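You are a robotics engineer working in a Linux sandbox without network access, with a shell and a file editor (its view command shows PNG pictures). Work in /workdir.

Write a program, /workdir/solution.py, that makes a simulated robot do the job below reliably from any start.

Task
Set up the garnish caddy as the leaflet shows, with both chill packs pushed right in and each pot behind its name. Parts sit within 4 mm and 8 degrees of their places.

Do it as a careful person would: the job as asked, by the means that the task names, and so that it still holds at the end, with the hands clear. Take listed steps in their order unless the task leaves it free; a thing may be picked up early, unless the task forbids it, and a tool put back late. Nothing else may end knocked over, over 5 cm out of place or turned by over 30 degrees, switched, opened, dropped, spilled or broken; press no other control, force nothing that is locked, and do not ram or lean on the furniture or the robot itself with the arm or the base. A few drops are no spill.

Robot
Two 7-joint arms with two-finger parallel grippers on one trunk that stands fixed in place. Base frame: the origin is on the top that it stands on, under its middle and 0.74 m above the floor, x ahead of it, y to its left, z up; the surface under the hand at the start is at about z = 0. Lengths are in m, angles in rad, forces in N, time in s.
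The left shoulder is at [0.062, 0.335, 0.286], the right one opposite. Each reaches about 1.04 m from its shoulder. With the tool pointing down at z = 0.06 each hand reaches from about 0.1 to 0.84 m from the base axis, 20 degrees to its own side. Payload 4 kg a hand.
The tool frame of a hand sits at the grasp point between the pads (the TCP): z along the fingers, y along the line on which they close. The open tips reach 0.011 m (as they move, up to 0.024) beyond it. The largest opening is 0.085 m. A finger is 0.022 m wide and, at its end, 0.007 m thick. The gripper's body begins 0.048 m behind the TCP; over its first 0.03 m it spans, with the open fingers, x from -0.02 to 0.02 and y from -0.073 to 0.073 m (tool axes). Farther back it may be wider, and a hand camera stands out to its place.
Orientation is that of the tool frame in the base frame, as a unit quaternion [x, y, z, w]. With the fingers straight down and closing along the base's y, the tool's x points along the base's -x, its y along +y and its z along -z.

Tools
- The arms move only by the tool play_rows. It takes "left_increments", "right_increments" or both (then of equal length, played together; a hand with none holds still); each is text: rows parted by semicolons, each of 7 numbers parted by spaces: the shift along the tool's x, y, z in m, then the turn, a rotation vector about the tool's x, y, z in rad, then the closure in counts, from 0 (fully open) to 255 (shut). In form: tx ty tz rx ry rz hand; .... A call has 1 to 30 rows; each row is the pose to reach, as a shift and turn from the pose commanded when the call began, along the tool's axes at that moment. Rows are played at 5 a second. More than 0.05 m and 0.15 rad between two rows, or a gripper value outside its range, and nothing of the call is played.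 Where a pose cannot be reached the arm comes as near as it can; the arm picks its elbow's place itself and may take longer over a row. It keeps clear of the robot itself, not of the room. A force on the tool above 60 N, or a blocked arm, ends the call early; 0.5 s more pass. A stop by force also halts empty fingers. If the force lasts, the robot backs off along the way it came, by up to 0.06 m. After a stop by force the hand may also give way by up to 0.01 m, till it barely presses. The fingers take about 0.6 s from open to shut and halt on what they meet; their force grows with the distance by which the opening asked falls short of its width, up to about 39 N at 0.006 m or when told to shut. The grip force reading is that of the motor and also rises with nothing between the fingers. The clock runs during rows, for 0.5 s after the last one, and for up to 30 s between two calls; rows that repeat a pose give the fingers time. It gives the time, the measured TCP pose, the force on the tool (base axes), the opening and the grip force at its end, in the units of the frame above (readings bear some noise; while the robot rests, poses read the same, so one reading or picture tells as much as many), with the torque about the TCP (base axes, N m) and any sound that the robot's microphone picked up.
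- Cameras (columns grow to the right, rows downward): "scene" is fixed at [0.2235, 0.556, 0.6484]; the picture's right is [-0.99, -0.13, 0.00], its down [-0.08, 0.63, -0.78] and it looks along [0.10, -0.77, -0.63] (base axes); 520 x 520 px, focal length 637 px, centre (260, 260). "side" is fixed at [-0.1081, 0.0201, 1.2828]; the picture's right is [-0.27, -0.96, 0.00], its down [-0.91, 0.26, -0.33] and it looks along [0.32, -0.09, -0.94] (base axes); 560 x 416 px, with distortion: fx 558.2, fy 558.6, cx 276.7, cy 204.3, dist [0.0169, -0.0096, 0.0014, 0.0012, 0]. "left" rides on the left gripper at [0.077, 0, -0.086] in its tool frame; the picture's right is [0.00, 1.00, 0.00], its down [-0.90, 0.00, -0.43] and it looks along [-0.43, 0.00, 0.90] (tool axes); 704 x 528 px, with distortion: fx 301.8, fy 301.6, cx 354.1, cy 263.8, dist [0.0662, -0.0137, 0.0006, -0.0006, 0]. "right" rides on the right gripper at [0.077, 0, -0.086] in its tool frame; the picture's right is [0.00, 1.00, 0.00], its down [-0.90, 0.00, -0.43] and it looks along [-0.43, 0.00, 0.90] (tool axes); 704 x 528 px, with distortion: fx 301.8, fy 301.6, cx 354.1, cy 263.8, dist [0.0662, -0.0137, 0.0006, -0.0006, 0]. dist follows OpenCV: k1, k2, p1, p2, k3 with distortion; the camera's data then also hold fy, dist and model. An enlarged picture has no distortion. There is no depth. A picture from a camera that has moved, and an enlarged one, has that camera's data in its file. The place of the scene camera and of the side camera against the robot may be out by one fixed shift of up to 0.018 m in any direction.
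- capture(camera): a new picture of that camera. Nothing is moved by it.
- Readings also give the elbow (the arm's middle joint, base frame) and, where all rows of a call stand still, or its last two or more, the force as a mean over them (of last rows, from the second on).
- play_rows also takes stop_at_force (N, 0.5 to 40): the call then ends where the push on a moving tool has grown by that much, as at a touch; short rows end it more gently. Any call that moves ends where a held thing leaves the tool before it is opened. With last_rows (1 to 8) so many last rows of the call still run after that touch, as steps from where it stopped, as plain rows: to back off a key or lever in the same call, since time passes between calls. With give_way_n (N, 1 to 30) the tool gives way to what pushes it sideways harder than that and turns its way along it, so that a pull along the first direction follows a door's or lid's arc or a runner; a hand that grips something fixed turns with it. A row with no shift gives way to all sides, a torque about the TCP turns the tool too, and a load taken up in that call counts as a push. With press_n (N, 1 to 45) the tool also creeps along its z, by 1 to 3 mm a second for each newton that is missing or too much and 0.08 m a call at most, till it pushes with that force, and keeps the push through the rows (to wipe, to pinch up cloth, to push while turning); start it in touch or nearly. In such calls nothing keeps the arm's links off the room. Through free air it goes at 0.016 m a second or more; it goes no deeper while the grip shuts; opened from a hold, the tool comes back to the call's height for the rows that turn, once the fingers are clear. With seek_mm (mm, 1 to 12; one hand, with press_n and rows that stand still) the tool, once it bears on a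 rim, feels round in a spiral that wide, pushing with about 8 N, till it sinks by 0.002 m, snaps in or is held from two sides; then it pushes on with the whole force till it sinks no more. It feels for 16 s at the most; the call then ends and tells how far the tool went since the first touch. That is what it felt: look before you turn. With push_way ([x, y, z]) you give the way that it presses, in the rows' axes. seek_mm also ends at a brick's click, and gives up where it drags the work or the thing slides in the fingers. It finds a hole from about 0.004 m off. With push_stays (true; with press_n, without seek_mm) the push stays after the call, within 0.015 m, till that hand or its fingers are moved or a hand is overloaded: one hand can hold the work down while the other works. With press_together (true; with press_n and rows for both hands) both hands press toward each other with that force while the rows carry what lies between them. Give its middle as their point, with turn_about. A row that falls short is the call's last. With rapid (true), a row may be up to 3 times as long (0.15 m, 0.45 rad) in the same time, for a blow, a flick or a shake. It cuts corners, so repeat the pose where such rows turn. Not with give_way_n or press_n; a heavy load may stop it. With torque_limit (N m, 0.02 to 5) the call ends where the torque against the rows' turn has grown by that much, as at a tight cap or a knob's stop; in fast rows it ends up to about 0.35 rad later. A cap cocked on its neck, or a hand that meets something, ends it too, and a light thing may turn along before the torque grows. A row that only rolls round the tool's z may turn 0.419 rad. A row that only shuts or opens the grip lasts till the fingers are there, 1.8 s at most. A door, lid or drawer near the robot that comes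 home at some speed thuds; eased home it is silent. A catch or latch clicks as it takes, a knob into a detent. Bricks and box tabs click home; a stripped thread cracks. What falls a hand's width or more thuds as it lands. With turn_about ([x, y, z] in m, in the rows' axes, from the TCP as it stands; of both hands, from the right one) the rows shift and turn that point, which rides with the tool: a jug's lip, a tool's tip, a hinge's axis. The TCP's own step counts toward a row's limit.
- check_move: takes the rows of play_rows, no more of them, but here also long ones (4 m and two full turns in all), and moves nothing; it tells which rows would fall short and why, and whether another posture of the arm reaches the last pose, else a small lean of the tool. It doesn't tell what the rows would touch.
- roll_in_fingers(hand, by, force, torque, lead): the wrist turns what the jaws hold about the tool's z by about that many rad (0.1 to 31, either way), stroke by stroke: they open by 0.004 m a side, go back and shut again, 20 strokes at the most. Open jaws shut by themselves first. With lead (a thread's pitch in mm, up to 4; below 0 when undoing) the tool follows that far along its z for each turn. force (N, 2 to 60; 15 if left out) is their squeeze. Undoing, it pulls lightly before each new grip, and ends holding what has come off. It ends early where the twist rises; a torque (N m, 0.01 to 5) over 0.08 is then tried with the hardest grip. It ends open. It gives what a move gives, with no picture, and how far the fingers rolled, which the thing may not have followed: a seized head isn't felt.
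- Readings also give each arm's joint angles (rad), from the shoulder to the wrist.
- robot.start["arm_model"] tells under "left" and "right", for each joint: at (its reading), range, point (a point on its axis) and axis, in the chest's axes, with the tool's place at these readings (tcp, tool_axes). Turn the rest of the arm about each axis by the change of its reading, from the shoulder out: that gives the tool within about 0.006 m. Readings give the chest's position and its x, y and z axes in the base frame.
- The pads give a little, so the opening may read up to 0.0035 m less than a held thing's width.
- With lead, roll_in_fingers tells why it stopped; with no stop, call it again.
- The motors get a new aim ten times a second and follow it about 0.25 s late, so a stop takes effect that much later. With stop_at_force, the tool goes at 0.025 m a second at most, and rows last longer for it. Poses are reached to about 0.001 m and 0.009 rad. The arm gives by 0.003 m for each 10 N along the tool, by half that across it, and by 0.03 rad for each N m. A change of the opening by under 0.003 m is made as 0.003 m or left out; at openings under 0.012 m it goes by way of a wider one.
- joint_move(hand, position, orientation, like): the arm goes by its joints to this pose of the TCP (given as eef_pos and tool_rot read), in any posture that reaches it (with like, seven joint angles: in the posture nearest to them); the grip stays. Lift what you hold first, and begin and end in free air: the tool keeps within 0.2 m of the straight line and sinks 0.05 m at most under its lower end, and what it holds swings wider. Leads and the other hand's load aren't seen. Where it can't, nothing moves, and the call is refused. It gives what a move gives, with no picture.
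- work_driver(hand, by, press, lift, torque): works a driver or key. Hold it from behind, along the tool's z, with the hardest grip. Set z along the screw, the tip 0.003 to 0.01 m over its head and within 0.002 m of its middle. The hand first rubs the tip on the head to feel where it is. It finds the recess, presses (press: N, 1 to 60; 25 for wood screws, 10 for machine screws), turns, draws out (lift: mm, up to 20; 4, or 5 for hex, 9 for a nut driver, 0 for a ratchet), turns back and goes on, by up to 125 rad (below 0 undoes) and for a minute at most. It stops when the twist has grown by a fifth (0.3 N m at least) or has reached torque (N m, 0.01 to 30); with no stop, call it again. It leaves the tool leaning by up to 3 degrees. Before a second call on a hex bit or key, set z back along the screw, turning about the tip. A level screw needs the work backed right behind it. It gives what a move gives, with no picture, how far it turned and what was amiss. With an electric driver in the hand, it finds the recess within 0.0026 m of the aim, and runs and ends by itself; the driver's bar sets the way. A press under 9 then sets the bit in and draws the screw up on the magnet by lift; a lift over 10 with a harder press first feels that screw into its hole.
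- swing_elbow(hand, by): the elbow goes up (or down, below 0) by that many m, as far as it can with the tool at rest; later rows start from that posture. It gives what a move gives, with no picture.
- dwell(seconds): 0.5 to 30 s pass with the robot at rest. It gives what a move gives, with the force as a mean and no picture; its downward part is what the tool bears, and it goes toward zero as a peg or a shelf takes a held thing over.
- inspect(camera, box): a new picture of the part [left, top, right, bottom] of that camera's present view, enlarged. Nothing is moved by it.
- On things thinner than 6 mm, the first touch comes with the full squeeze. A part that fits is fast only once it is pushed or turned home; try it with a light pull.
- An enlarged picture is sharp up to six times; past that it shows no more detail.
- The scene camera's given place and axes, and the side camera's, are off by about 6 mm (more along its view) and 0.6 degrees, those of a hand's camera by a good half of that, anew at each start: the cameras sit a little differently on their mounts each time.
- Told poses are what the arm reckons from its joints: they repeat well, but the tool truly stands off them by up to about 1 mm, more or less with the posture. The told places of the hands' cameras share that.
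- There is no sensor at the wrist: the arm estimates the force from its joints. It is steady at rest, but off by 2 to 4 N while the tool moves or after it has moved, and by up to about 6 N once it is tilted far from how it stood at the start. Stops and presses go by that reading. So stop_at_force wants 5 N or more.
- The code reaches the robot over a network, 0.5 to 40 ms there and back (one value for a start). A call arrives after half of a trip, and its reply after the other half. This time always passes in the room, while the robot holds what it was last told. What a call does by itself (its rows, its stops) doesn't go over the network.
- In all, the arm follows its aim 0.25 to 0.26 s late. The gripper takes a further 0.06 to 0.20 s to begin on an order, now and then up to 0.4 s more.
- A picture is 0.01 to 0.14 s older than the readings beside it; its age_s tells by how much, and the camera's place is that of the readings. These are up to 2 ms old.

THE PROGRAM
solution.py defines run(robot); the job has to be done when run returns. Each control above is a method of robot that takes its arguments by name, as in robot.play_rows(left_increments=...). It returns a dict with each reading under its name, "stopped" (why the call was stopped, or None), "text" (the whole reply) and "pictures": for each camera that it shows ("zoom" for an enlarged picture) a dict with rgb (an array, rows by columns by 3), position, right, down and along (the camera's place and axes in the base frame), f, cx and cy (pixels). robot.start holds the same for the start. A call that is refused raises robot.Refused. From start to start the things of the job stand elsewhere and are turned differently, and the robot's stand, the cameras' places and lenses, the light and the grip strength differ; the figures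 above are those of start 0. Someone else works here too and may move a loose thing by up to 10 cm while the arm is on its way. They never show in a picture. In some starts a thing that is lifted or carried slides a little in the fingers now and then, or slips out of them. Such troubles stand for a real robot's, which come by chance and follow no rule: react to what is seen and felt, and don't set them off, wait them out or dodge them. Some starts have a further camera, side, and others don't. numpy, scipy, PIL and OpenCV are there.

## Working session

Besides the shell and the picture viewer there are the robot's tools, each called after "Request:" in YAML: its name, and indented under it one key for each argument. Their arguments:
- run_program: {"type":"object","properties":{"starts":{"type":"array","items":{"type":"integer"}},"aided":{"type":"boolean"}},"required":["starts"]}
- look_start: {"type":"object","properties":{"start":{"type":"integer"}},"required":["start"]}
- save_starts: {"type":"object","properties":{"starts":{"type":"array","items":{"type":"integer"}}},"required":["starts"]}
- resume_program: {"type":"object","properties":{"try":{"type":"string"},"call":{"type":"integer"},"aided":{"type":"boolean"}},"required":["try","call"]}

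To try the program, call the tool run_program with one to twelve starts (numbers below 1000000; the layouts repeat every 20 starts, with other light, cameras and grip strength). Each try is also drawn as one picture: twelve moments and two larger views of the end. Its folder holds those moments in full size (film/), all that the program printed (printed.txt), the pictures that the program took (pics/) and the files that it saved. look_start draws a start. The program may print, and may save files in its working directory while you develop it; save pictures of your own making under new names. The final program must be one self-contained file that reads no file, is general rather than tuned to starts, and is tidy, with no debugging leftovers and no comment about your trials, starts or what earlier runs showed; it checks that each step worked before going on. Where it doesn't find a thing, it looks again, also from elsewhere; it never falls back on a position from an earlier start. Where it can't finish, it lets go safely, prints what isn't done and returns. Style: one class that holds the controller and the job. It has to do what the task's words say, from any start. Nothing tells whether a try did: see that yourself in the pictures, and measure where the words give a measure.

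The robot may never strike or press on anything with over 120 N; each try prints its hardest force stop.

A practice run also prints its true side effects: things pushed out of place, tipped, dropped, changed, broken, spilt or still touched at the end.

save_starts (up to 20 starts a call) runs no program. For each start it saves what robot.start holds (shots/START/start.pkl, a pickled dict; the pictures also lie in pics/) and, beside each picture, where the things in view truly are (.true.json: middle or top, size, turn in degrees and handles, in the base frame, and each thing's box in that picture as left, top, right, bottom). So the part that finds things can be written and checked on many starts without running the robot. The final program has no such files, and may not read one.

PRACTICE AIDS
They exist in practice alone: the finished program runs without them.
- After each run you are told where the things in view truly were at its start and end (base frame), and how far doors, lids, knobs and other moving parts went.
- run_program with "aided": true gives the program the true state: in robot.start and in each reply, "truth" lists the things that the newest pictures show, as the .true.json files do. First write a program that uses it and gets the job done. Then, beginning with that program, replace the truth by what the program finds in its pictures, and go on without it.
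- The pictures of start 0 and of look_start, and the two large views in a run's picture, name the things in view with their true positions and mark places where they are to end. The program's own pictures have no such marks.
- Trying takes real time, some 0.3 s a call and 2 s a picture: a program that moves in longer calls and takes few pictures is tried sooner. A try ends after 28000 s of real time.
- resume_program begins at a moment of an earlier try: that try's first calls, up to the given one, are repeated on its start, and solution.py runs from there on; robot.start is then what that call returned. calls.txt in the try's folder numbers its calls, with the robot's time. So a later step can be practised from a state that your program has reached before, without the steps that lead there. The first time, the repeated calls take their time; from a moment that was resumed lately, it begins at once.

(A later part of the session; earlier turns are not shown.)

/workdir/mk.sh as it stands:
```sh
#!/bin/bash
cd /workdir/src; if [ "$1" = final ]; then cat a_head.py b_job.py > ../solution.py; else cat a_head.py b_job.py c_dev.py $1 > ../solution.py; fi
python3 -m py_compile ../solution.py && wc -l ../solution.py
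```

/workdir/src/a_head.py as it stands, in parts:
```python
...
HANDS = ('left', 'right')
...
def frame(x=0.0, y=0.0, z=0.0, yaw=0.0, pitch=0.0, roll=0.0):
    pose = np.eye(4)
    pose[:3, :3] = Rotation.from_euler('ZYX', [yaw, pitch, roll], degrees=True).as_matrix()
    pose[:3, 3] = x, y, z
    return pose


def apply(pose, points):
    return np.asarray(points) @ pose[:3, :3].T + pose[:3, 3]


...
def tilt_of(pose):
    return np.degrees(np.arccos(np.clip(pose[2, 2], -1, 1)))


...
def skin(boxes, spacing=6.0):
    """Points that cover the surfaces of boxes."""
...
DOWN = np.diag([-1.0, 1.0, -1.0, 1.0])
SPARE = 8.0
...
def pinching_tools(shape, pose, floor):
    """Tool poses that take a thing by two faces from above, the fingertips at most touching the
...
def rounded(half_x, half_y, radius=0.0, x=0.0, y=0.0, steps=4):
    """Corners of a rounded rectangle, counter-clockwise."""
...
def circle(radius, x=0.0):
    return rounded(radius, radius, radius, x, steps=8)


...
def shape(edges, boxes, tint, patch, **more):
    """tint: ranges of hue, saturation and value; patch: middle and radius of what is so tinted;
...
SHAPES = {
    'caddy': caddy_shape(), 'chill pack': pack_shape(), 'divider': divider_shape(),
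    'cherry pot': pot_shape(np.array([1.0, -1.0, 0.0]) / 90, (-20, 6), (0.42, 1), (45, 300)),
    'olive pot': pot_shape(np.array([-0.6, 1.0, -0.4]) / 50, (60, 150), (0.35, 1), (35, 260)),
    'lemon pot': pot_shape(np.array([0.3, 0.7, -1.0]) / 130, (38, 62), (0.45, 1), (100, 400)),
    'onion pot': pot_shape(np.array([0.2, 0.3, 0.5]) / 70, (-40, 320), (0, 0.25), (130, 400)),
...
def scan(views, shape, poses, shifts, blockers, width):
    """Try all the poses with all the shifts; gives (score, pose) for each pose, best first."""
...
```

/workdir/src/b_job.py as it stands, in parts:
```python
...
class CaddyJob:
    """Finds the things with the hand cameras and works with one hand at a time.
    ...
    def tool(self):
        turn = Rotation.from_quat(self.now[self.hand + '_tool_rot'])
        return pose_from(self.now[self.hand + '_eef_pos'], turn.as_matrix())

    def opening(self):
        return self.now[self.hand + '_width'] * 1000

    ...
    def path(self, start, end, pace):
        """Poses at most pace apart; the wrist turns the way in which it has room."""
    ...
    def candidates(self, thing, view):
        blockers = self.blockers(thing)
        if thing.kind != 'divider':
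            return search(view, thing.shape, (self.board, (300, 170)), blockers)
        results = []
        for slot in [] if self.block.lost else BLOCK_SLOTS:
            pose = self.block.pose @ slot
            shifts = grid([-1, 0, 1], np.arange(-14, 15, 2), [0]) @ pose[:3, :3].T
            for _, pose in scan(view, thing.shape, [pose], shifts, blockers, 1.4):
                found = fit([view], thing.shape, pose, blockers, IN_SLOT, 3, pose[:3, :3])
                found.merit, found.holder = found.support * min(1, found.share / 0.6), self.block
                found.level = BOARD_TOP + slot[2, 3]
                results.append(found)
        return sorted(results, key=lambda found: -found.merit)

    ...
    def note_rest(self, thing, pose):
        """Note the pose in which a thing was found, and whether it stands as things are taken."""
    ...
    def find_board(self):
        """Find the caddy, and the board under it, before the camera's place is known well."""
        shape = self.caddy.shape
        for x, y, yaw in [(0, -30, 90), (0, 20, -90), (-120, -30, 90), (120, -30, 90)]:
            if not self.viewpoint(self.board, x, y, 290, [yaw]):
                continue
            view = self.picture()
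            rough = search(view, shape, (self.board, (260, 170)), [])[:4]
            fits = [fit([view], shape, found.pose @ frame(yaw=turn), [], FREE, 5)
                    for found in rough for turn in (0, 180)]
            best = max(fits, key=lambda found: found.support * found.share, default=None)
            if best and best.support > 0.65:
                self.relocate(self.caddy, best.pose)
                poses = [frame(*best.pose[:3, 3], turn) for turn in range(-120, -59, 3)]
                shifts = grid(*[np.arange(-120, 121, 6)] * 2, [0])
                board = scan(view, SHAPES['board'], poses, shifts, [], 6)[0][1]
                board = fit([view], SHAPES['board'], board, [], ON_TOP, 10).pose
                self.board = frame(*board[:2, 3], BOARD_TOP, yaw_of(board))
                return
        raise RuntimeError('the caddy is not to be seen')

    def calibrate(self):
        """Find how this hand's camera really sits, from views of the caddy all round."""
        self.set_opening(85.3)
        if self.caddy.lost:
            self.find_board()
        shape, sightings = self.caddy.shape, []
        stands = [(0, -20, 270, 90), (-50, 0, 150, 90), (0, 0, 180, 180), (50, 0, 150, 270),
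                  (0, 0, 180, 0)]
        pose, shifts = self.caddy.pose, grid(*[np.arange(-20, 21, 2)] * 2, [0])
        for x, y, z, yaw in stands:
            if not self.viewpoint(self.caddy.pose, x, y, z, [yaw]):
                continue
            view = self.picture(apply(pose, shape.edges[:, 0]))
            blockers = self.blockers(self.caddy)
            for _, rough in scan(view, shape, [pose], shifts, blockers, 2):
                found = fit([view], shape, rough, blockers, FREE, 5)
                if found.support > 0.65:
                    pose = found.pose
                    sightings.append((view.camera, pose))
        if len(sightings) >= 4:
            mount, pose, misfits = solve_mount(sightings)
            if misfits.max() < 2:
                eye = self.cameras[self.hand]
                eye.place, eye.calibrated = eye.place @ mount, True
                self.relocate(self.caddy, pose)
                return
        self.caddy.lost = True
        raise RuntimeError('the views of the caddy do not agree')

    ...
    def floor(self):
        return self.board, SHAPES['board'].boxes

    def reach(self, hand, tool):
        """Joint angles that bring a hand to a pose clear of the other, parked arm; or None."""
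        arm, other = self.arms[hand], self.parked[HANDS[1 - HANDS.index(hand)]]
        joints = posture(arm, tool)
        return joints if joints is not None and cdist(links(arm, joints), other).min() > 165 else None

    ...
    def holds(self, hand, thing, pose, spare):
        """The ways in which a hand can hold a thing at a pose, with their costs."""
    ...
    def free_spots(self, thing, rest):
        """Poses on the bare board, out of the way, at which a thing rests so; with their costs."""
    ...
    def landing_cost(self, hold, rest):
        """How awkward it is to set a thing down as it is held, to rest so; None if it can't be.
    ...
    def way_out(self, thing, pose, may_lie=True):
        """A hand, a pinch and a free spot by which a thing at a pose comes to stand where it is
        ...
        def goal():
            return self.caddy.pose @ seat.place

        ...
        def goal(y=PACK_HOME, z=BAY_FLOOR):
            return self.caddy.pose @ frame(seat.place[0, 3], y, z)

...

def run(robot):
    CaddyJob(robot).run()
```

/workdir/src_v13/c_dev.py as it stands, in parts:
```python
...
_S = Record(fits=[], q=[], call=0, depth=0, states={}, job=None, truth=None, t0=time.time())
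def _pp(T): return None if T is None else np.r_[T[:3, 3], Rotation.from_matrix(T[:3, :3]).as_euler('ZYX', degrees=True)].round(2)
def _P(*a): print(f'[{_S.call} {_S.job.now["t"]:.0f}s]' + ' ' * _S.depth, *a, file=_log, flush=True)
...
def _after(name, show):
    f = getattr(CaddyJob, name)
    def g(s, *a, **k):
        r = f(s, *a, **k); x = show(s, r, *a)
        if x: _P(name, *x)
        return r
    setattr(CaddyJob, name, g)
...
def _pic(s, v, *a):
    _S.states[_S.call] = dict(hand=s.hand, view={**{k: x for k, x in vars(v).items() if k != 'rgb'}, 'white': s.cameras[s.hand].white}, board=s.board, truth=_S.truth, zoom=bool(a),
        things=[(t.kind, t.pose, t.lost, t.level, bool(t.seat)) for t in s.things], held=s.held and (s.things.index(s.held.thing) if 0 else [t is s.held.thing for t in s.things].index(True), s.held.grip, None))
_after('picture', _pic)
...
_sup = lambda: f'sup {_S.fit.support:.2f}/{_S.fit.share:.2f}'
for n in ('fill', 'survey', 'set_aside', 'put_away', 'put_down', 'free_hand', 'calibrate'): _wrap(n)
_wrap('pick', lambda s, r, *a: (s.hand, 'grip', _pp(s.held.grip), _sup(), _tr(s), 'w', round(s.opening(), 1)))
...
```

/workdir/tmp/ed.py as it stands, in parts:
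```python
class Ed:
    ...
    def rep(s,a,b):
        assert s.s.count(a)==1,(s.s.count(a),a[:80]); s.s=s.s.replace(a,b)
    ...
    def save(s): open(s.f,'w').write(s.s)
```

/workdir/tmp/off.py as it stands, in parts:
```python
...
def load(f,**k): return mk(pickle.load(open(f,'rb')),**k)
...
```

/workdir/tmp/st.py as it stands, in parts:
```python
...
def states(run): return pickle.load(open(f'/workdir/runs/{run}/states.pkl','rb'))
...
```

```bash
cd /workdir/tmp && cat > e37.py <<'EOF'
from ed import Ed
e=Ed('b_job.py')
e.rep("scan(view, thing.shape, [pose], shifts, blockers, 1.4)","scan([view], thing.shape, [pose], shifts, blockers, 1.4)")
e.rep("scan(view, SHAPES['board']","scan([view], SHAPES['board']")
e.rep("scan(view, shape, [pose], shifts, blockers, 2)","scan([view], shape, [pose], shifts, blockers, 2)")
e.save()
e=Ed('c_dev.py')
e.rep("bool(t.seat))","t.askew)")
e.rep("('fill', 'survey', 'set_aside', 'put_away', 'put_down', 'free_hand', 'calibrate')","('fill', 'survey', 'put_away', 'put_down', 'free_hand', 'calibrate', 'hunt', 'make_room', 'move_out', 'let_go', 'views_round')")
e.rep("def run(robot):","""def _tt(thing):
    T = _S.truth; T = (T['things'] if isinstance(T, dict) else T) if T else []
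    k = {'hood': 'clear hood'}.get(thing.kind, thing.kind); m = apply(thing.pose, thing.shape.middle)
    T = sorted([t for t in T if t['name'] == k], key=lambda t: norm(np.array(t['centre']) * 1000 - m))
    return f"true-est {(np.array(T[0]['centre']) * 1000 - m).round(1)} tilt {T[0]['tilt']}" if T else ''
_after('note_rest', lambda s, r, t, p: (t.kind, _pp(t.pose), 'tilt %.0f' % tilt_of(t.pose), 'askew' if t.askew else 'upright', t.holder and t.holder.kind, _tt(t)))
_wo = CaddyJob.way_out
def _way_out(s, t, p, may_lie=True):
    c = time.process_time(); r = _wo(s, t, p, may_lie)
    if may_lie: _P('way_out', t.kind, 'cpu %.1f' % (time.process_time() - c), r and (r.hand, 'w', r.width, 'lean %.0f' % tilt_of(r.tool @ DOWN), 'tool', _pp(r.tool), 'grip', _pp(r.grip), 'goal', _pp(r.goal), 'room %.1f' % r.room))
    return r
CaddyJob.way_out = _way_out
_after('shut_on', lambda s, r, t, w: t.askew and (t.kind, 'w', round(s.opening(), 1)))
_fp = fallen_pose
def fallen_pose(views, shape, *a):
    c = time.process_time(); r = _fp(views, shape, *a); _P('fallen_pose', len(views), 'views', _pp(r), 'cpu %.1f' % (time.process_time() - c)); return r
def run(robot):""")
e.save()
EOF
python3 e37.py && cd .. && ./mk.sh && cat tmp/off.py tmp/st.py tmp/dd.py tmp/t22.py; cat tmp/sm.sh; ls runs | tail -30
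```

```text
1861 ../solution.py
import sys,pickle,json,time; sys.path.insert(0,'/workdir/src')
from a_head import *
from PIL import Image
np.set_printoptions(suppress=True,precision=2,linewidth=160)
TOLD=np.eye(4); TOLD[:3,:3]=Rotation.from_matrix(np.column_stack([[0,1,0],[-.902,0,-.431],[-.431,0,.902]])).as_matrix(); TOLD[:3,3]=77,0,-86
def mk(p,mount=np.eye(4),white=None,board=None,w=None):
    C=np.eye(4); C[:3,:3]=Rotation.from_matrix(np.column_stack([p['right'],p['down'],p['along']])).as_matrix(); C[:3,3]=np.array(p['position'])*1000
    v=Record(rgb=cv2.GaussianBlur(p['rgb'].astype(np.float32),(0,0),.6),raw=p['rgb'],told=C,camera=C@mount,tool=C@inv(TOLD),opening=p.get('w',.085)*1000 if w is None else w,focus=np.array([p['f'],p.get('fy',p['f'])]),centre=np.array([p['cx'],p['cy']])-.5,dist=p.get('dist',np.zeros(5)))
    if white is None:
        pts=apply(board if board is not None else frame(340,-80,12,-90),grid(np.arange(-270,271,8),np.arange(-140,141,8),[0])); pts=pts[in_sight(v,pts,[])]
        c=colours(v,pts); c=c[tinted(c,((-40,320),(0,.33),(45,190)))]; white=np.median(c,0)
    v.white=white; v.rgb*=100/white; return v
def load(f,**k): return mk(pickle.load(open(f,'rb')),**k)
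NAME={'garnish caddy':'caddy','clear hood':'hood','divider block':'block','grey prep board':'board'}
def tpose(t):
    k=NAME.get(t['name'],t['name']); c=np.array(t['centre'])*1000; z=c[2]-t['size'][2]*500
    if k=='board': z=12
    T=frame(c[0],c[1],z,t['yaw'])
    if k=='caddy': T=T@frame(-22.6)
    return k,T
def draw(v,items,sc=1,blk=[]):
    im=cv2.resize(v.raw,None,fx=sc,fy=sc,interpolation=cv2.INTER_CUBIC)
    for sh,T in items:
        P,O,M,_=edges_seen(v,sh,T,blk); off,st,px=match(v,P,O,M,.9); ok=(st>.15)&(np.abs(off)<.5+.9*px)
        for q,o in zip((project(v,P)+.5)*sc-.5,ok): cv2.circle(im,(int(round(q[0])),int(round(q[1]))),1 if sc>1 else 0,(0,255,0) if o else (255,0,255),-1)
    return im
def show(ims,cols=2,f='m'):
    h=max(i.shape[0] for i in ims); w=max(i.shape[1] for i in ims); W=np.zeros((h*((len(ims)+cols-1)//cols),w*cols,3),np.uint8)
    for k,i in enumerate(ims): W[k//cols*h:k//cols*h+i.shape[0],k%cols*w:k%cols*w+i.shape[1]]=i
    Image.fromarray(W).save(f'/workdir/tmp/{f}.png')
def pp(T): return np.r_[T[:3,3],Rotation.from_matrix(T[:3,:3]).as_euler('ZYX',degrees=True)].round(2)
from off import *
import glob
def states(run): return pickle.load(open(f'/workdir/runs/{run}/states.pkl','rb'))
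def view(run,S,c):
    s=S[c]; F=sorted([f for f in glob.glob(f'/workdir/runs/{run}/pics/*.png') if '/000_' not in f],key=lambda f:int(f.split('/')[-1].split('_')[0])); f=F[len(F)-len(S)+list(S).index(c)]; raw=np.array(Image.open(f).convert('RGB'))
    v=Record(**s['view']); v.raw=raw; v.rgb=cv2.GaussianBlur(raw.astype(np.float32),(0,0),.6)*np.float32(100/v.white); v.s=s; return v
def truth(s):
    T=s['truth']; return [tpose(t)+(t['tilt'],) for t in (T['things'] if isinstance(T,dict) else T)] if T else []
def blk(s,but=None): return [(T,SHAPES[k].boxes) for i,(k,T,l,_,_) in enumerate(s['things']) if i!=but and not l and SHAPES[k].opaque]
def half(im): return cv2.resize(im,None,fx=.5,fy=.5,interpolation=cv2.INTER_AREA)
from st import *
def drops(kind=None):
    out=[]
    for r in sorted(glob.glob('/workdir/runs/014_start*')+glob.glob('/workdir/runs/01[5-9]_start*')+glob.glob('/workdir/runs/02*_start*')):
        run=r.split('/')[-1]
        try: S=states(run)
        except Exception: continue
        for c,s in S.items():
            if 'drop' in s and (kind is None or kind in s['drop']['kind']):
                d=s['drop']; nm={'hood':'clear hood'}.get(d['kind'],d['kind'])
                T=[t for c2 in d['calls'] for t in (S[c2]['truth']['things'] if isinstance(S[c2]['truth'],dict) else S[c2]['truth']) if t['name']==nm]
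                known=[apply(p,SHAPES[k].middle) for i,(k,p,l,_,_) in enumerate(s['things']) if k==d['kind'] and not l and i!=d['index']]
                T=[t for t in T if all(norm(np.array(t['centre'])*1000-k)>8 for k in known)]
                T=sorted(T,key=lambda t:norm(np.array(t['centre'][:2])*1000-d['P'][:2]))
                out.append(Record(run=run,S=S,s=s,name=run.split('start')[1]+':'+str(d['calls'][-1]),centre=np.array(T[0]['centre'])*1000 if T else None,tilt=T[0]['tilt'] if T else None,yaw=T[0]['yaw'] if T else None,**d))
    return out
def crop(v,P,r=60,size=200,im=None):
    q=project(v,P[None])[0]; h=r*v.focus[0]/max(apply(inv(v.camera),P)[2],20)
    M=np.array([[size/2/h,0,size/2-q[0]*size/2/h],[0,size/2/h,size/2-q[1]*size/2/h]]); return cv2.warpAffine(v.raw if im is None else im,M,(size,size),flags=cv2.INTER_CUBIC)
from dd import *
import a_head
kind=sys.argv[1]; sel=sys.argv[2:]
D=[d for d in drops() if kind in d.kind and (not sel or d.name in sel)]; ims=[]; R={}
for d in D:
    V=[view(d.run,d.S,c) for c in d.calls]; s=d.s; sh=SHAPES[d.kind]
    known=[(k,T) for i,(k,T,l,_,_) in enumerate(s['things']) if i!=d.index and not l]
    # things dropped earlier in the same try were never found again; take them from earlier results
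    solids=[(T,SHAPES[k].boxes) for k,T in known]+[(s['board'],SHAPES['board'].boxes)]
    try: R=pickle.load(open('fallen.pkl','rb'))
    except Exception: R={}
    extra=[(p,SHAPES[k].boxes) for n,(k,p,i) in R.items() if n.split(':')[0]==d.name.split(':')[0] and int(n.split(':')[1])<d.calls[0]]
    lik=[s['things'][1][1]@frame(0,y,5,90) for y in (-35,0,35)] if d.kind=='divider' else []
    t=time.time(); f=fallen_pose(V,sh,d.P,solids+extra,blk(s,d.index)+extra,lik); t=time.time()-t
    if f is None: print(d.name,d.kind,'NONE',round(t,1)); continue
    m=apply(f.pose,sh.middle); tilt=np.degrees(np.arccos(np.clip(f.pose[2,2],-1,1)))
    print(d.name,d.kind,'merit %.2f sup %.2f'%(f.merit,f.support),'err',(m-d.centre).round(1),'tilt %.0f true %d'%(tilt,d.tilt),'t %.1f'%t,[None if v is None else round(float(v),3) for v in getattr(f,'values',[])],flush=True)
    if norm(m-d.centre)<6: R[d.name]=(d.kind,f.pose,d.index); pickle.dump(R,open('fallen.pkl','wb'))
    row=[crop(v,d.centre,130 if d.kind=='hood' else 60,170,draw(v,[(sh.fallen or sh,f.pose)],1,blk(s,d.index))) for v in V]
    cv2.putText(row[0],d.name,(2,14),0,.5,(255,255,0)); ims+=row+[row[0]*0]*(5-len(row))
show(ims,10,'m_'+kind)
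# short summary of logs: only the unusual lines
for d in "$@"; do echo "=== $d"; grep -E '!!|SLID|upd |CALL|ELBOW|REFUSED|touch|False|Traceback|Error|END|read_names' $d/log.txt | grep -vE "touch, short \[[^,]*, [^,]*, -?[0-3]\.[0-9]\]" | sed -e 's/  */ /g' -e 's/RuntimeError//' | awk '/ELBOW/{if(e++>1)next}1' | cut -c1-170 | head -${N:-24}; done
009_start26
009_start6
009_start8
009_start9
010_start1
011_start0
012_start0
012_start2
013_start1
013_start10
013_start11
013_start12
013_start13
013_start2
013_start3
013_start5
013_start6
013_start7
013_start8
013_start9
014_start14
014_start15
014_start16
014_start17
014_start18
014_start19
014_start20
014_start22
014_start23
014_start4
```

```bash
cd /workdir/tmp && cat > t30.py <<'EOF'
import sys,pickle,time,glob,types
sys.path.insert(0,'/workdir/src')
src=open('/workdir/src/a_head.py').read()+open('/workdir/src/b_job.py').read()
exec(compile(src,'sol','exec'))
np.set_printoptions(suppress=True,precision=2,linewidth=200)
def pp(T): return np.r_[T[:3,3],Rotation.from_matrix(T[:3,:3]).as_euler('ZYX',degrees=True)].round(0)
R=pickle.load(open('fallen.pkl','rb'))
def job(name):
    st,call=name.split(':')
    start=pickle.load(open(f'/workdir/shots/{int(st)%20}/start.pkl','rb'))
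    j=CaddyJob(types.SimpleNamespace(start=start))
    S=pickle.load(open(f'/workdir/runs/014_start{st}/states.pkl','rb')); s=S[int(call)]
    j.board=s['board']; j.hand=s['hand']
    for t,(k,T,l,lev,seat) in zip(j.things,s['things']):
        t.pose,t.lost,t.level=T,l,lev
        t.holder=j.caddy if seat else (j.block if k=='divider' and abs(lev-17)<.1 else None)
    return j
if __name__=='__main__':
  for name,(kind,pose,idx) in R.items():
    if len(sys.argv)>1 and not (sys.argv[1] in kind): continue
    if len(sys.argv)>2 and name not in sys.argv[2:]: continue
    j=job(name); t=j.things[idx]
    j.note_rest(t,pose)
    c=time.time(); out=[]
    print(name,kind,pp(inv(j.caddy.pose)@t.pose),'tilt %.0f'%tilt_of(t.pose),'askew' if t.askew else 'upright',end=' ')
    if t.askew:
        w=j.way_out(t,t.pose)
        print('->',w and (w.hand,w.width,'lean %.0f'%tilt_of(w.tool@DOWN),'land lean %.0f'%tilt_of(w.goal@inv(w.grip)@DOWN),'goal tilt %.0f'%tilt_of(w.goal),'room %.1f'%w.room,'cost %.0f'%w.cost),'t %.1f'%(time.time()-c),flush=True)
    else: print('holds',[len(j.holds(h,t,t.pose,12)) for h in HANDS])
EOF
ls ../shots | tr '\n' ' '; timeout 560 python3 t30.py
```

```text
0 1 10 11 12 13 14 15 16 17 18 19 2 3 4 5 6 7 8 9 14:258 onion pot [80. -8. 47. 90. 30.  1.] tilt 30 askew -> ('right', 48, 'lean 1', 'land lean 30', 'goal tilt 0', 'room 2.6', 'cost 47') t 3.5
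16:138 cherry pot [-207.  -68.   24. -134.   89.   67.] tilt 90 askew -> None t 4.7
17:180 olive pot [-30.  -0.  64.  89. -43.  91.] tilt 91 askew -> None t 7.1
19:170 olive pot [-122.  -88.   -0.  165.    0.   -0.] tilt 0 upright holds [4, 3]
4:199 lemon pot [-79. -92.  24.  87.   1.  90.] tilt 90 askew -> ('right', 48, 'lean 15', 'land lean 15', 'goal tilt 90', 'room 3.0', 'cost 34') t 5.0
14:287 pick cup [145.  91.   0.  92.   0.  -0.] tilt 0 upright holds [21, 21]
15:230 pick cup [ 83. -13.  38.  89.  46.  -7.] tilt 47 askew -> ('right', 29.3, 'lean 16', 'land lean 45', 'goal tilt 0', 'room 1.1', 'cost 47') t 4.7
16:283 pick cup [304. 128.   4.  90. -12.  91.] tilt 91 askew -> ('right', 29.3, 'lean 29', 'land lean 30', 'goal tilt 90', 'room 10.8', 'cost 40') t 25.9
17:275 pick cup [132. -60.   0.  95.  -0.  -0.] tilt 0 upright holds [15, 0]
18:228 pick cup [ 67. -48.  -0.  88.   0.   0.] tilt 0 upright holds [0, 0]
19:280 pick cup [252. 124.   0.  94.   0.   0.] tilt 0 upright holds [0, 21]
22:288 pick cup [  85. -110.   -0.  107.   -0.    0.] tilt 0 upright holds [21, 0]
23:269 pick cup [131. 134.  15. 153. -80. -74.] tilt 87 askew -> ('right', 29.3, 'lean 37', 'land lean 15', 'goal tilt 90', 'room 2.9', 'cost 85') t 6.6
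4:267 pick cup [ 40. -97.   0.  89.  -0.   0.] tilt 0 upright holds [21, 0]
15:56 chill pack [237. -97.   0.  -3.   0.   0.] tilt 0 upright holds [0, 0]
15:104 chill pack [239.  28.   0.   4.   0.   0.] tilt 0 upright holds [0, 0]
18:58 chill pack [148. -95.  -0.  -2.   0.   0.] tilt 0 upright holds [1, 0]
17:60 divider [-171.   44.   28.  -86.  -53. -178.] tilt 127 askew -> ('left', 58, 'lean 38', 'land lean 15', 'goal tilt 180', 'room 2.8', 'cost 47') t 0.4
17:92 divider [-221.   88.    5.  -90.    0.   -0.] tilt 0 upright holds [2, 2]
17:124 divider [-172.  112.    3.   89.  -87.   87.] tilt 90 askew -> None t 122.5
18:140 divider [ 26.  -4.  42. -90. -59.  59.] tilt 75 askew -> ('right', 44, 'lean 31', 'land lean 0', 'goal tilt 90', 'room 1.7', 'cost 81') t 2.9
18:168 divider [-209.   84.   64.  -85.    6. -180.] tilt 174 askew -> ('right', 2.6, 'lean 6', 'land lean 0', 'goal tilt 180', 'room 2.9', 'cost 29') t 0.7
18:196 divider [-222.  124.    5.  -90.    0.    0.] tilt 0 upright holds [2, 2]
20:60 divider [ 25.  -1.  43. -90. -59.  76.] tilt 83 askew -> None t 12.5
20:92 divider [-220.   90.   49.  -90.   -0. -179.] tilt 179 askew -> ('left', 2.6, 'lean 1', 'land lean 0', 'goal tilt 180', 'room 2.9', 'cost 37') t 0.7
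20:124 divider [-173.  101.   20.    3.  -59. -102.] tilt 96 askew -> None t 29.2
23:60 divider [-142.   39.   44. -115.   -1. -179.] tilt 179 askew -> ('left', 2.6, 'lean 1', 'land lean 0', 'goal tilt 180', 'room 8.1', 'cost 29') t 0.6
16:251 onion pot [-60.   0.  63. 114.  31. -49.] tilt 56 askew -> ('right', 48, 'lean 32', 'land lean 45', 'goal tilt 0', 'room 3.5', 'cost 41') t 3.2
22:138 cherry pot [-201.  -29.   24.  -99.   -1.   90.] tilt 90 askew -> ('left', 48, 'lean 45', 'land lean 45', 'goal tilt 0', 'room 12.5', 'cost 31') t 0.9
14:60 divider [-160.   41.   13.  -28.  -68.  -93.] tilt 91 askew -> None t 0.8
15:134 divider [-220.   51.   49.   90.   -7. -180.] tilt 173 askew -> ('right', 2.6, 'lean 7', 'land lean 0', 'goal tilt 180', 'room 1.1', 'cost 37') t 0.9
15:166 divider [-158.   59.   13.    3.  -61.  -57.] tilt 75 askew -> ('right', 44, 'lean 29', 'land lean 0', 'goal tilt 90', 'room 2.5', 'cost 81') t 5.3
23:92 divider [-215.   88.   63.   88.   -5. -179.] tilt 175 askew -> ('left', 2.6, 'lean 5', 'land lean 0', 'goal tilt 180', 'room 2.4', 'cost 29') t 0.6
23:124 divider [-222.  125.   49.   90.   -3. -180.] tilt 177 askew -> ('left', 2.6, 'lean 3', 'land lean 0', 'goal tilt 180', 'room 2.2', 'cost 37') t 0.7Traceback (most recent call last):
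  File "/workdir/tmp/t30.py", line 22, in <module>
    j=job(name); t=j.things[idx]
  File "/workdir/tmp/t30.py", line 12, in job
    S=pickle.load(open(f'/workdir/runs/014_start{st}/states.pkl','rb')); s=S[int(call)]
                                                                           ~^^^^^^^^^^^
KeyError: 93
```

```bash
cd /workdir && grep -B3 -A1 -h "left the tool" runs/*/log.txt | cut -c1-200 | head -120
```

```text
move left [0.335 0.195 0.151] -> [0.3351 0.1951 0.151 ] err [ 0.1  0.1 -0. ] ang [-0.24  0.09 -0.24] F [-0.4, -1.1, -1.5] w 0.048 41.4 stop None t 176.5
W 0.048
SNAP cherry_lift t 176.5 [0.335, 0.195, 0.122] -80.0 0 in tool [-0. -0. 29.] el [0.1439, 0.2802, 0.6952]
move left [0.36  0.035 0.151] -> [0.3426 0.1494 0.1504] err [-17.4 114.4  -0.6] ang [ 0.17 -0.17 71.36] F [0.9, -1.1, 0.2] w 0.0032 3.1 stop stopped in row 5 (left hand): the held thing left the tool;
   TEXT ['heard: thud', 'stopped in row 5 (left hand): the held thing left the tool; the commanded pose is now the measured one']
W 0.0032
--
[43 83s]  > pick left chill pack
[55 101s]  < pick left grip [ 34.65  -0.1   25.47  89.91   0.46 179.99] sup 0.89/1.00 true-est [ 0.7 -0.6 -0.3] tilt 0 w 24.0
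[55 101s]  > put_down left
[56 101s]     CALL stopped in row 5 (left hand): the held thing left the tool; the commanded pose is now the  [] F [-0.3, -2.4, -0.5] at [0.3583, -0.2863, 0.0862]
[56 103s]   !!  put_down RuntimeError('the chill pack slipped out of the fingers')
--
[744 1075s] > fill left divider
[744 1075s]  > pick left divider
[756 1090s]  < pick left grip [   0.39   -0.22   47.32  -89.98    0.4  -179.91] sup 1.00/0.78 true-est [ 0.2 -0.   0.1] tilt 0 w 2.9
[757 1090s]    CALL stopped in row 6 (left hand): the held thing left the tool; the commanded pose is now the  [] F [0.3, 0.9, -2.9] at [0.4121, 0.1743, 0.1168]
[757 1092s]  !!  fill RuntimeError('the divider slipped out of the fingers')
--
[310 481s]  > pick right pick cup
[323 507s]  < pick right grip [   0.08   -0.18   52.55  120.     -0.29 -179.83] sup 0.80/1.00 true-est [-0.1  0.5 -0.3] tilt 1 w 29.7
[324 507s]    CALL  ['heard: thud'] F [0.1, -0.3, -2.3] at [0.1987, -0.1063, 0.157]
[325 509s]    CALL stopped in row 1 (right hand): the held thing left the tool; the commanded pose is now the [] F [0.1, -0.4, -1.9] at [0.1987, -0.1062, 0.1567]
[325 509s]  !!  fill RuntimeError('the pick cup slipped out of the fingers')
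--
[227 338s] > fill left olive pot
[227 338s]  > pick left olive pot
[238 351s]  < pick left grip [   0.31   -0.13   53.65 -179.96   -0.16  179.98] sup 0.92/1.00 true-est [ 0.2  0.4 -0.3] tilt 0 w 48.0
[239 351s]    CALL stopped in row 8 (left hand): the held thing left the tool; the commanded pose is now the  [] F [-0.5, 0.0, 0.1] at [0.2398, 0.1103, 0.1554]
[239 353s]  !!  fill RuntimeError('the olive pot slipped out of the fingers')
--
[309 442s] > fill left pick cup
[309 442s]  > pick left pick cup
[322 465s]  < pick left grip [ -0.    -0.08  52.06  60.    -0.01 180.  ] sup 0.74/1.00 true-est [-0.2  0.8 -0.1] tilt 0 w 30.0
[323 465s]    CALL stopped in row 6 (left hand): the held thing left the tool; the commanded pose is now the  [] F [-0.3, 0.4, 0.3] at [0.2178, -0.185, 0.1319]
[323 467s]  !!  fill RuntimeError('the pick cup slipped out of the fingers')
--
[43 82s]  > pick left chill pack
[55 100s]  < pick left grip [  34.28   -0.22   26.21   89.96   -0.   -180.  ] sup 0.89/1.00 true-est [ 0.2  0.  -0.4] tilt 0 w 24.0
[55 100s]  > put_down left
[57 102s]     CALL stopped in row 5 (left hand): the held thing left the tool; the commanded pose is now the  [] F [1.4, -0.4, 0.2] at [0.306, -0.2019, 0.1056]
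[57 103s]   !!  put_down RuntimeError('the chill pack slipped out of the fingers')
--
[192 355s]    upd cherry pot [296.81 185.16  11.94  69.06] was [300.74 183.4   11.97  68.34]
[192 355s]    upd olive pot [239.65 108.13  11.94  77.92] was [240.09 110.65  96.63  75.27]
[200 362s] < pick right grip [ -0.22  -0.11  53.27  90.06   0.14 179.92] sup 0.89/1.00 true-est [-0.1  1.  -0.4] tilt 0 w 48.0
[201 362s]   CALL stopped in row 5 (right hand): the held thing left the tool; the commanded pose is now the [] F [-0.1, -0.6, 1.3] at [0.2571, 0.2106, 0.1075]
[217 401s] DROP {'kind': 'lemon pot', 'row': 9, 'lift': 8, 'index': 4} [257. 210.  79.] [([0.257, 0.212, 0.037], 153.0, 0)] 4
--
[60 137s] DROP {'kind': 'divider', 'row': 15, 'lift': 6, 'index': 12} [ 369. -107.  102.] [([0.364, -0.098, 0.057], 0.0, 97)] 5
[60 137s] > pick left divider
[71 149s] < pick left grip [  0.8    0.3   47.79  90.     0.32 179.84] sup 1.00/0.78 true-est [ 0.4 -0.3  0. ] tilt 0 w 2.7
[72 149s]   CALL stopped in row 6 (left hand): the held thing left the tool; the commanded pose is now the  [] F [-1.8, 0.2, 0.8] at [0.45, 0.1259, 0.12]
[92 198s] DROP {'kind': 'divider', 'row': 7, 'lift': 6, 'index': 11} [450. 125.  94.] [([0.449, 0.125, 0.039], 0.0, 0)] 5
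```

```bash
cd /workdir/tmp && cat > t31.py <<'EOF'
from t30 import *
import collections
from PIL import Image
def plot(j,t,extra=[],sc=1.2):
    im=np.full((int(420*sc),int(700*sc),3),255,np.uint8); back=inv(j.board)
    def P(p): q=apply(back,p); return np.c_[(q[:,0]+350)*sc,(210-q[:,1])*sc].round().astype(np.int32)
    cv2.polylines(im,[P(apply(j.board,np.c_[rounded(290,160),np.zeros(4)]))],True,(0,0,0))
    for o in j.things:
        if o.lost: continue
        for b in o.shape.boxes: cv2.polylines(im,[cv2.convexHull(P(apply(o.pose,skin([b],999))))],True,(255,0,0) if o is t else (90,90,90))
    for T,boxes,c in extra:
        for b in boxes: cv2.polylines(im,[cv2.convexHull(P(apply(T,skin([b],999))))],True,c)
    cv2.circle(im,tuple(P(np.zeros((1,3)))[0].tolist()),8,(0,0,255))
    return im
def diag(j,t):
    holds=list(pinching_tools(t.shape,t.pose,j.floor())); C=collections.Counter()
    for h in holds:
        for i,rests in enumerate([t.shape.stands,t.shape.lies]):
            if any(j.landing_cost(h,r) is not None for r in rests):
                key=(i,h.width); C[key+('land',)]+=1
                room=min(j.room(x,t,h.width+SPARE) for x in (h.tool,h.tool@frame(z=-50)))
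                if room>=1:
                    C[key+('room',)]+=1
                    if any(j.reach(x,h.tool) is not None for x in HANDS): C[key+('reach',)]+=1
    return len(holds),dict(C)
if __name__=='__main__':
  ims=[]
  for name in sys.argv[1:]:
    kind,pose,idx=R[name]; j=job(name); t=j.things[idx]; pose=min((pose@s for s in t.shape.stands),key=tilt_of); j.note_rest(t,pose)
    print(name,kind,pp(t.pose),diag(j,t),flush=True); im=plot(j,t,sc=.9); cv2.putText(im,name,(4,16),0,.6,(0,0,0)); ims.append(im)
  while len(ims)%3: ims.append(ims[0]*0)
  Image.fromarray(np.vstack([np.hstack(ims[k:k+3]) for k in range(0,len(ims),3)])).save('m.png')
EOF
timeout 580 python3 t31.py 16:138 17:180 17:124 20:60 20:124 14:60 18:228 15:56 15:104
```

```text
16:138 cherry pot [292. 162.  36. 136.  89.  67.] (900, {(1, 48, 'land'): 870, (0, 48, 'land'): 215})
17:180 olive pot [359. -14.  76.  -1. -43.  91.] (696, {(1, 48, 'land'): 696, (0, 48, 'land'): 135})
17:124 divider [472. 126.  15.  -1. -87.  87.] (306, {(1, 58, 'land'): 156, (0, 58, 'land'): 56, (1, 58, 'room'): 59, (1, 58, 'reach'): 59, (0, 58, 'room'): 3, (0, 58, 'reach'): 3, (1, 44, 'land'): 150})
20:60 divider [ 359. -120.   55.  180.  -59.   76.] (340, {(0, 58, 'land'): 60, (1, 58, 'land'): 60, (1, 44, 'land'): 61, (1, 44, 'room'): 4, (1, 44, 'reach'): 4})
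20:124 divider [504.  73.  28. -87. -59.  78.] (214, {(0, 58, 'land'): 13, (1, 58, 'land'): 43, (1, 44, 'land'): 78, (1, 44, 'room'): 26, (1, 44, 'reach'): 26})
14:60 divider [ 439.   91.   24. -118.  -68.   87.] (161, {(1, 58, 'land'): 4, (1, 44, 'land'): 87})
18:228 pick cup [ 312. -112.   12.   -2.    0.    0.] (2160, {(1, 29.3, 'land'): 1200, (0, 29.3, 'land'): 2126, (0, 29.3, 'room'): 34, (0, 29.3, 'reach'): 34, (1, 29.3, 'room'): 13, (1, 29.3, 'reach'): 13})
15:56 chill pack [ 264. -282.   12.  -92.    0.    0.] (567, {(0, 24, 'land'): 212, (0, 24, 'room'): 212, (0, 24, 'reach'): 40, (0, 62, 'land'): 280, (0, 62, 'room'): 135, (0, 62, 'reach'): 115})
15:104 chill pack [ 388. -284.   12.  -86.    0.    0.] (522, {(0, 24, 'land'): 212, (0, 24, 'room'): 202, (0, 24, 'reach'): 85, (0, 62, 'land'): 280, (0, 62, 'room'): 145, (0, 62, 'reach'): 105})
```

View /workdir/tmp/m.png

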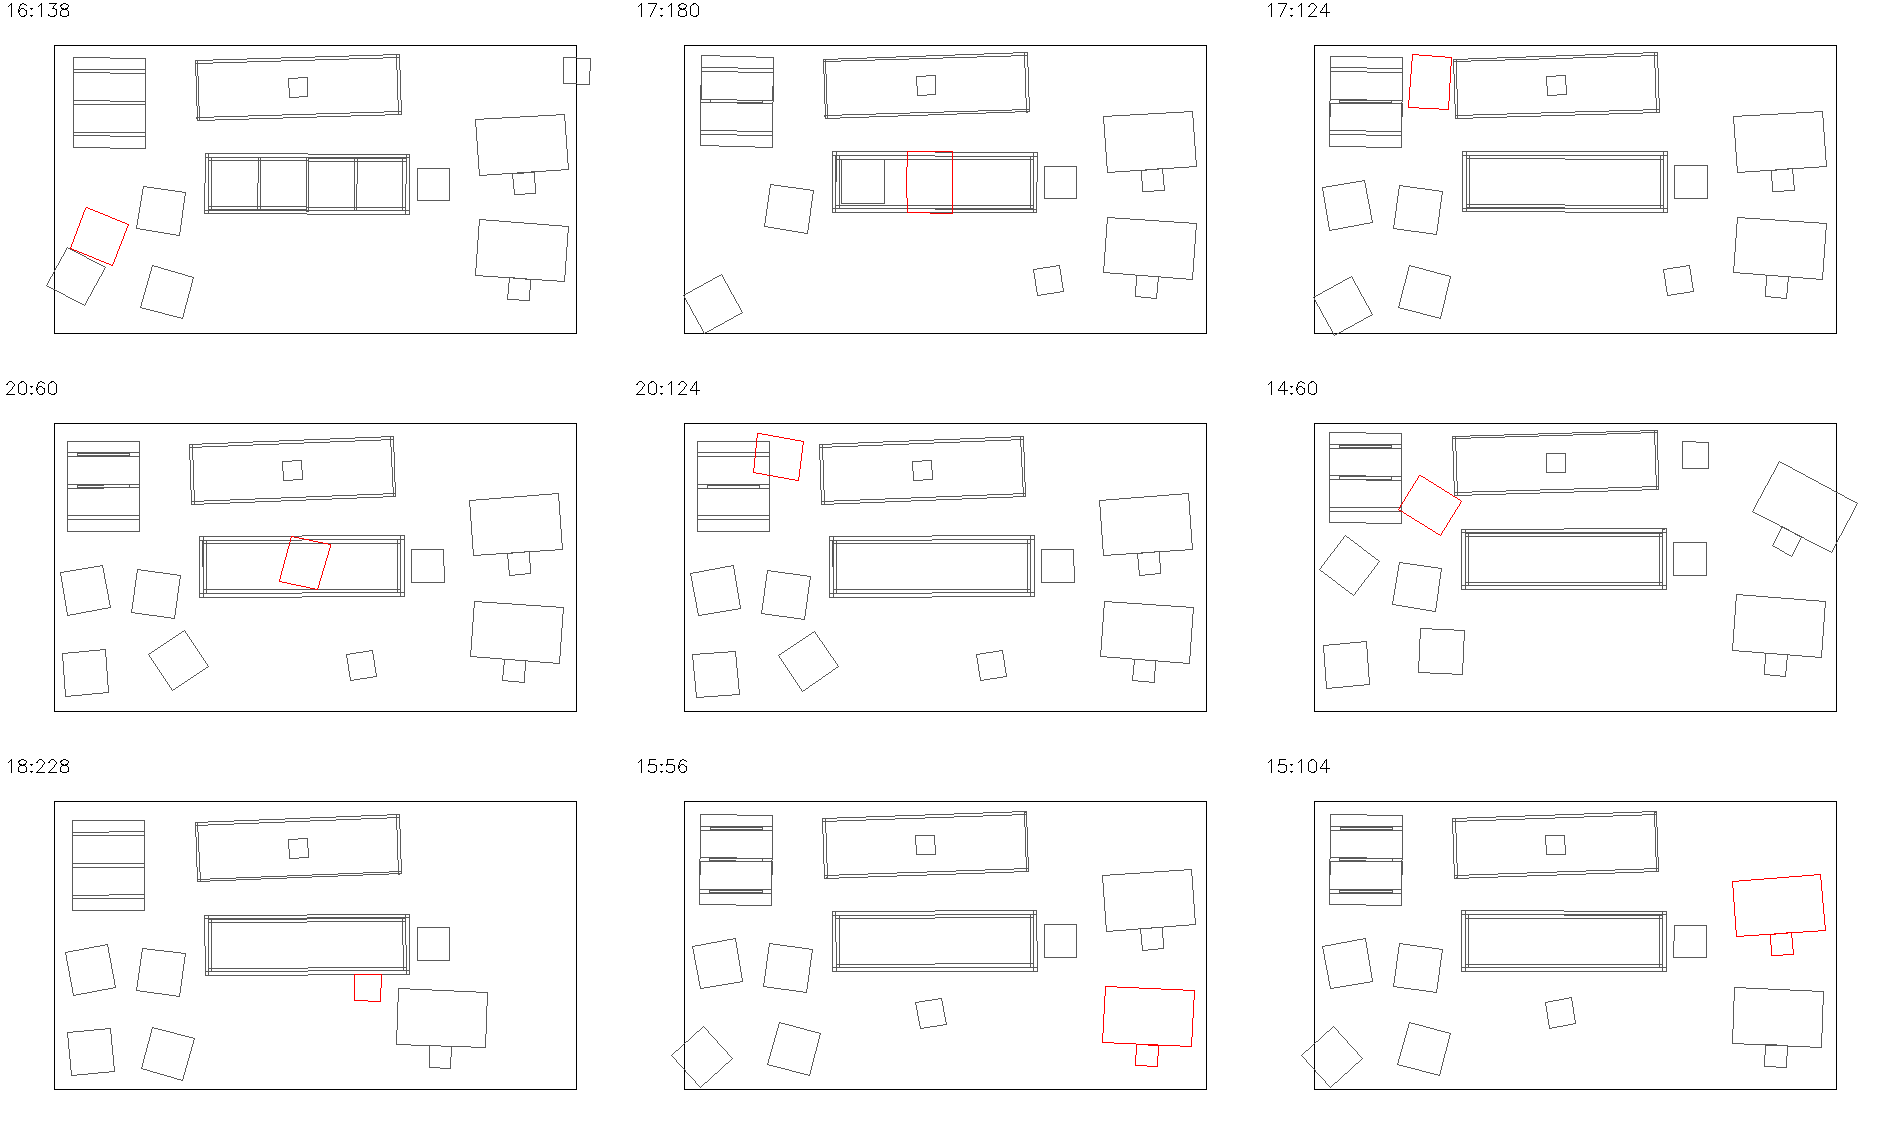

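```bash
cd /workdir/tmp && cat > t32.py <<'EOF'
from t31 import *
import cProfile,pstats
name=sys.argv[1]
kind,pose,idx=R[name]; j=job(name); t=j.things[idx]; pose=min((pose@s for s in t.shape.stands),key=tilt_of); j.note_rest(t,pose)
print(pp(t.pose), apply(t.pose,t.shape.skin)[:,2].min(), apply(t.pose,t.shape.skin)[:,2].max())
rest=t.shape.lies[0]
spots=sorted(j.free_spots(t,rest),key=lambda s:s.cost)
print(len(spots))
for s in spots[:400:40]:
    c=time.time(); w=j.way_out(t,s.pose,False); print(pp(s.pose),round(s.cost),w and (w.hand,w.width,round(tilt_of(w.tool@DOWN)),round(w.cost),pp(w.grip)),round(time.time()-c,1))
    if not w:
        p0=t.pose; t.pose=s.pose; print('   ',diag(j,t)); t.pose=p0
EOF
timeout 580 python3 t32.py 17:124
```

```text
[472. 126.  15.  -1. -87.  87.] 12.0 17.842960615628403
29
[ 461. -172.   13.  -90.   90.    0.] 378 None 2.4
    (312, {(0, 58, 'land'): 56, (1, 58, 'land'): 156, (1, 58, 'room'): 82, (1, 58, 'reach'): 82, (0, 58, 'room'): 7, (0, 58, 'reach'): 7, (1, 44, 'land'): 156, (1, 44, 'room'): 61, (1, 44, 'reach'): 56})<sys>:0: UserWarning: Gimbal lock detected. Setting third angle to zero since it is not possible to uniquely determine all angles.
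```

```bash
cd /workdir/tmp && python3 - <<'EOF'
s=open('t30.py').read()
s=s.replace("    return j\n","""    kind,_,idx=R[name]
    if kind!='chill pack':
        for t,seat in zip(j.things[6:8],j.seats[:2]): t.pose,t.lost,t.holder,seat.thing=j.caddy.pose@seat.place,False,j.caddy,t
    return j
""")
s=s.replace("    j.note_rest(t,pose)\n","    j.note_rest(t,min((pose@s for s in t.shape.stands),key=tilt_of))\n")
s=s.replace("    j=job(name); t=j.things[idx]\n","    try: j=job(name); t=j.things[idx]\n    except KeyError: continue\n")
s=s.replace("import sys,","import warnings; warnings.simplefilter('ignore')\nimport sys,")
open('t30.py','w').write(s)
EOF
cat > t33.py <<'EOF'
from t31 import *
name=sys.argv[1]
kind,pose,idx=R[name]; j=job(name); t=j.things[idx]
# flat divider at many spots: can it be stood up?
rest=t.shape.lies[0]; t.pose=j.board@frame(0,-100,0)@rest; t.lost=False
for x,y in [(200,0),(0,-110),(200,-100)]:
  for yaw in range(0,180,30):
    t.pose=j.board@frame(x,y,0,yaw)@rest
    c=time.time(); w=j.way_out(t,t.pose,False); print(x,y,yaw,w and (w.hand,w.width,round(tilt_of(w.tool@DOWN)),round(tilt_of(w.goal@inv(w.grip)@DOWN)),round(w.cost),pp(w.grip)),round(time.time()-c,1),flush=True)
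    if not w: print('   ',diag(j,t))
EOF
timeout 580 python3 t33.py 17:124
```

```text
200 0 0 ('right', 58, 45, 45, 155, array([ -25.,    0.,    3., -180.,  -45.,    0.])) 3.5
200 0 30 None 0.7
    (312, {(0, 58, 'land'): 56, (1, 58, 'land'): 156, (1, 58, 'room'): 67, (1, 58, 'reach'): 47, (1, 44, 'land'): 156, (1, 44, 'room'): 96, (1, 44, 'reach'): 68})
200 0 60 ('right', 58, 45, 45, 155, array([ -6.,   0.,  34.,   0., -45., 180.])) 1.1
200 0 90 ('right', 58, 45, 45, 155, array([ -6.,  -0.,  34.,   0., -45., 180.])) 1.4
200 0 120 None 1.3
    (312, {(0, 58, 'land'): 56, (1, 58, 'land'): 156, (1, 58, 'room'): 97, (0, 58, 'room'): 10, (1, 58, 'reach'): 66, (0, 58, 'reach'): 3, (1, 44, 'land'): 156, (1, 44, 'room'): 66, (1, 44, 'reach'): 46})
200 0 150 None 1.4
    (312, {(0, 58, 'land'): 56, (1, 58, 'land'): 156, (1, 58, 'room'): 70, (1, 58, 'reach'): 66, (0, 58, 'room'): 1, (0, 58, 'reach'): 1, (1, 44, 'land'): 156, (1, 44, 'room'): 98, (1, 44, 'reach'): 84})
0 -110 0 ('left', 58, 30, 60, 146, array([ 30.,   0.,   7.,   0., -60.,  -0.])) 0.4
0 -110 30 ('right', 58, 45, 45, 155, array([ 25.,   0.,   3.,   0., -45.,  -0.])) 1.3
0 -110 60 ('left', 58, 30, 60, 163, array([  26.,    0.,   39., -180.,  -60., -180.])) 0.6
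0 -110 90 ('left', 58, 30, 60, 146, array([ -8.,  -0.,  29.,   0., -60., 180.])) 0.4
0 -110 120 ('left', 58, 30, 60, 146, array([ 30.,   0.,   7.,  -0., -60.,   0.])) 0.7
0 -110 150 None 0.5
    (312, {(0, 58, 'land'): 56, (1, 58, 'land'): 156, (1, 58, 'room'): 71, (1, 58, 'reach'): 61, (1, 44, 'land'): 156, (1, 44, 'room'): 62, (1, 44, 'reach'): 62})
200 -100 0 None 0.4
    (312, {(0, 58, 'land'): 56, (1, 58, 'land'): 156, (1, 58, 'room'): 60, (1, 58, 'reach'): 31, (1, 44, 'land'): 156, (1, 44, 'room'): 117, (1, 44, 'reach'): 65})
200 -100 30 None 0.4
    (312, {(0, 58, 'land'): 56, (1, 58, 'land'): 156, (1, 58, 'room'): 58, (1, 58, 'reach'): 29, (1, 44, 'land'): 156, (1, 44, 'room'): 68, (1, 44, 'reach'): 16})
200 -100 60 ('right', 58, 45, 45, 155, array([ -6.,   0.,  34.,   0., -45., 180.])) 1.0
200 -100 90 ('right', 58, 45, 45, 155, array([ -6.,  -0.,  34.,   0., -45., 180.])) 1.4
200 -100 120 None 0.4
    (312, {(0, 58, 'land'): 56, (1, 58, 'land'): 156, (1, 58, 'room'): 60, (0, 58, 'room'): 7, (1, 58, 'reach'): 16, (1, 44, 'land'): 156, (1, 44, 'room'): 62, (1, 44, 'reach'): 32})
200 -100 150 None 0.4
    (312, {(0, 58, 'land'): 56, (1, 58, 'land'): 156, (1, 58, 'room'): 60, (1, 58, 'reach'): 40, (1, 44, 'land'): 156, (1, 44, 'room'): 68, (1, 44, 'reach'): 63})
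```

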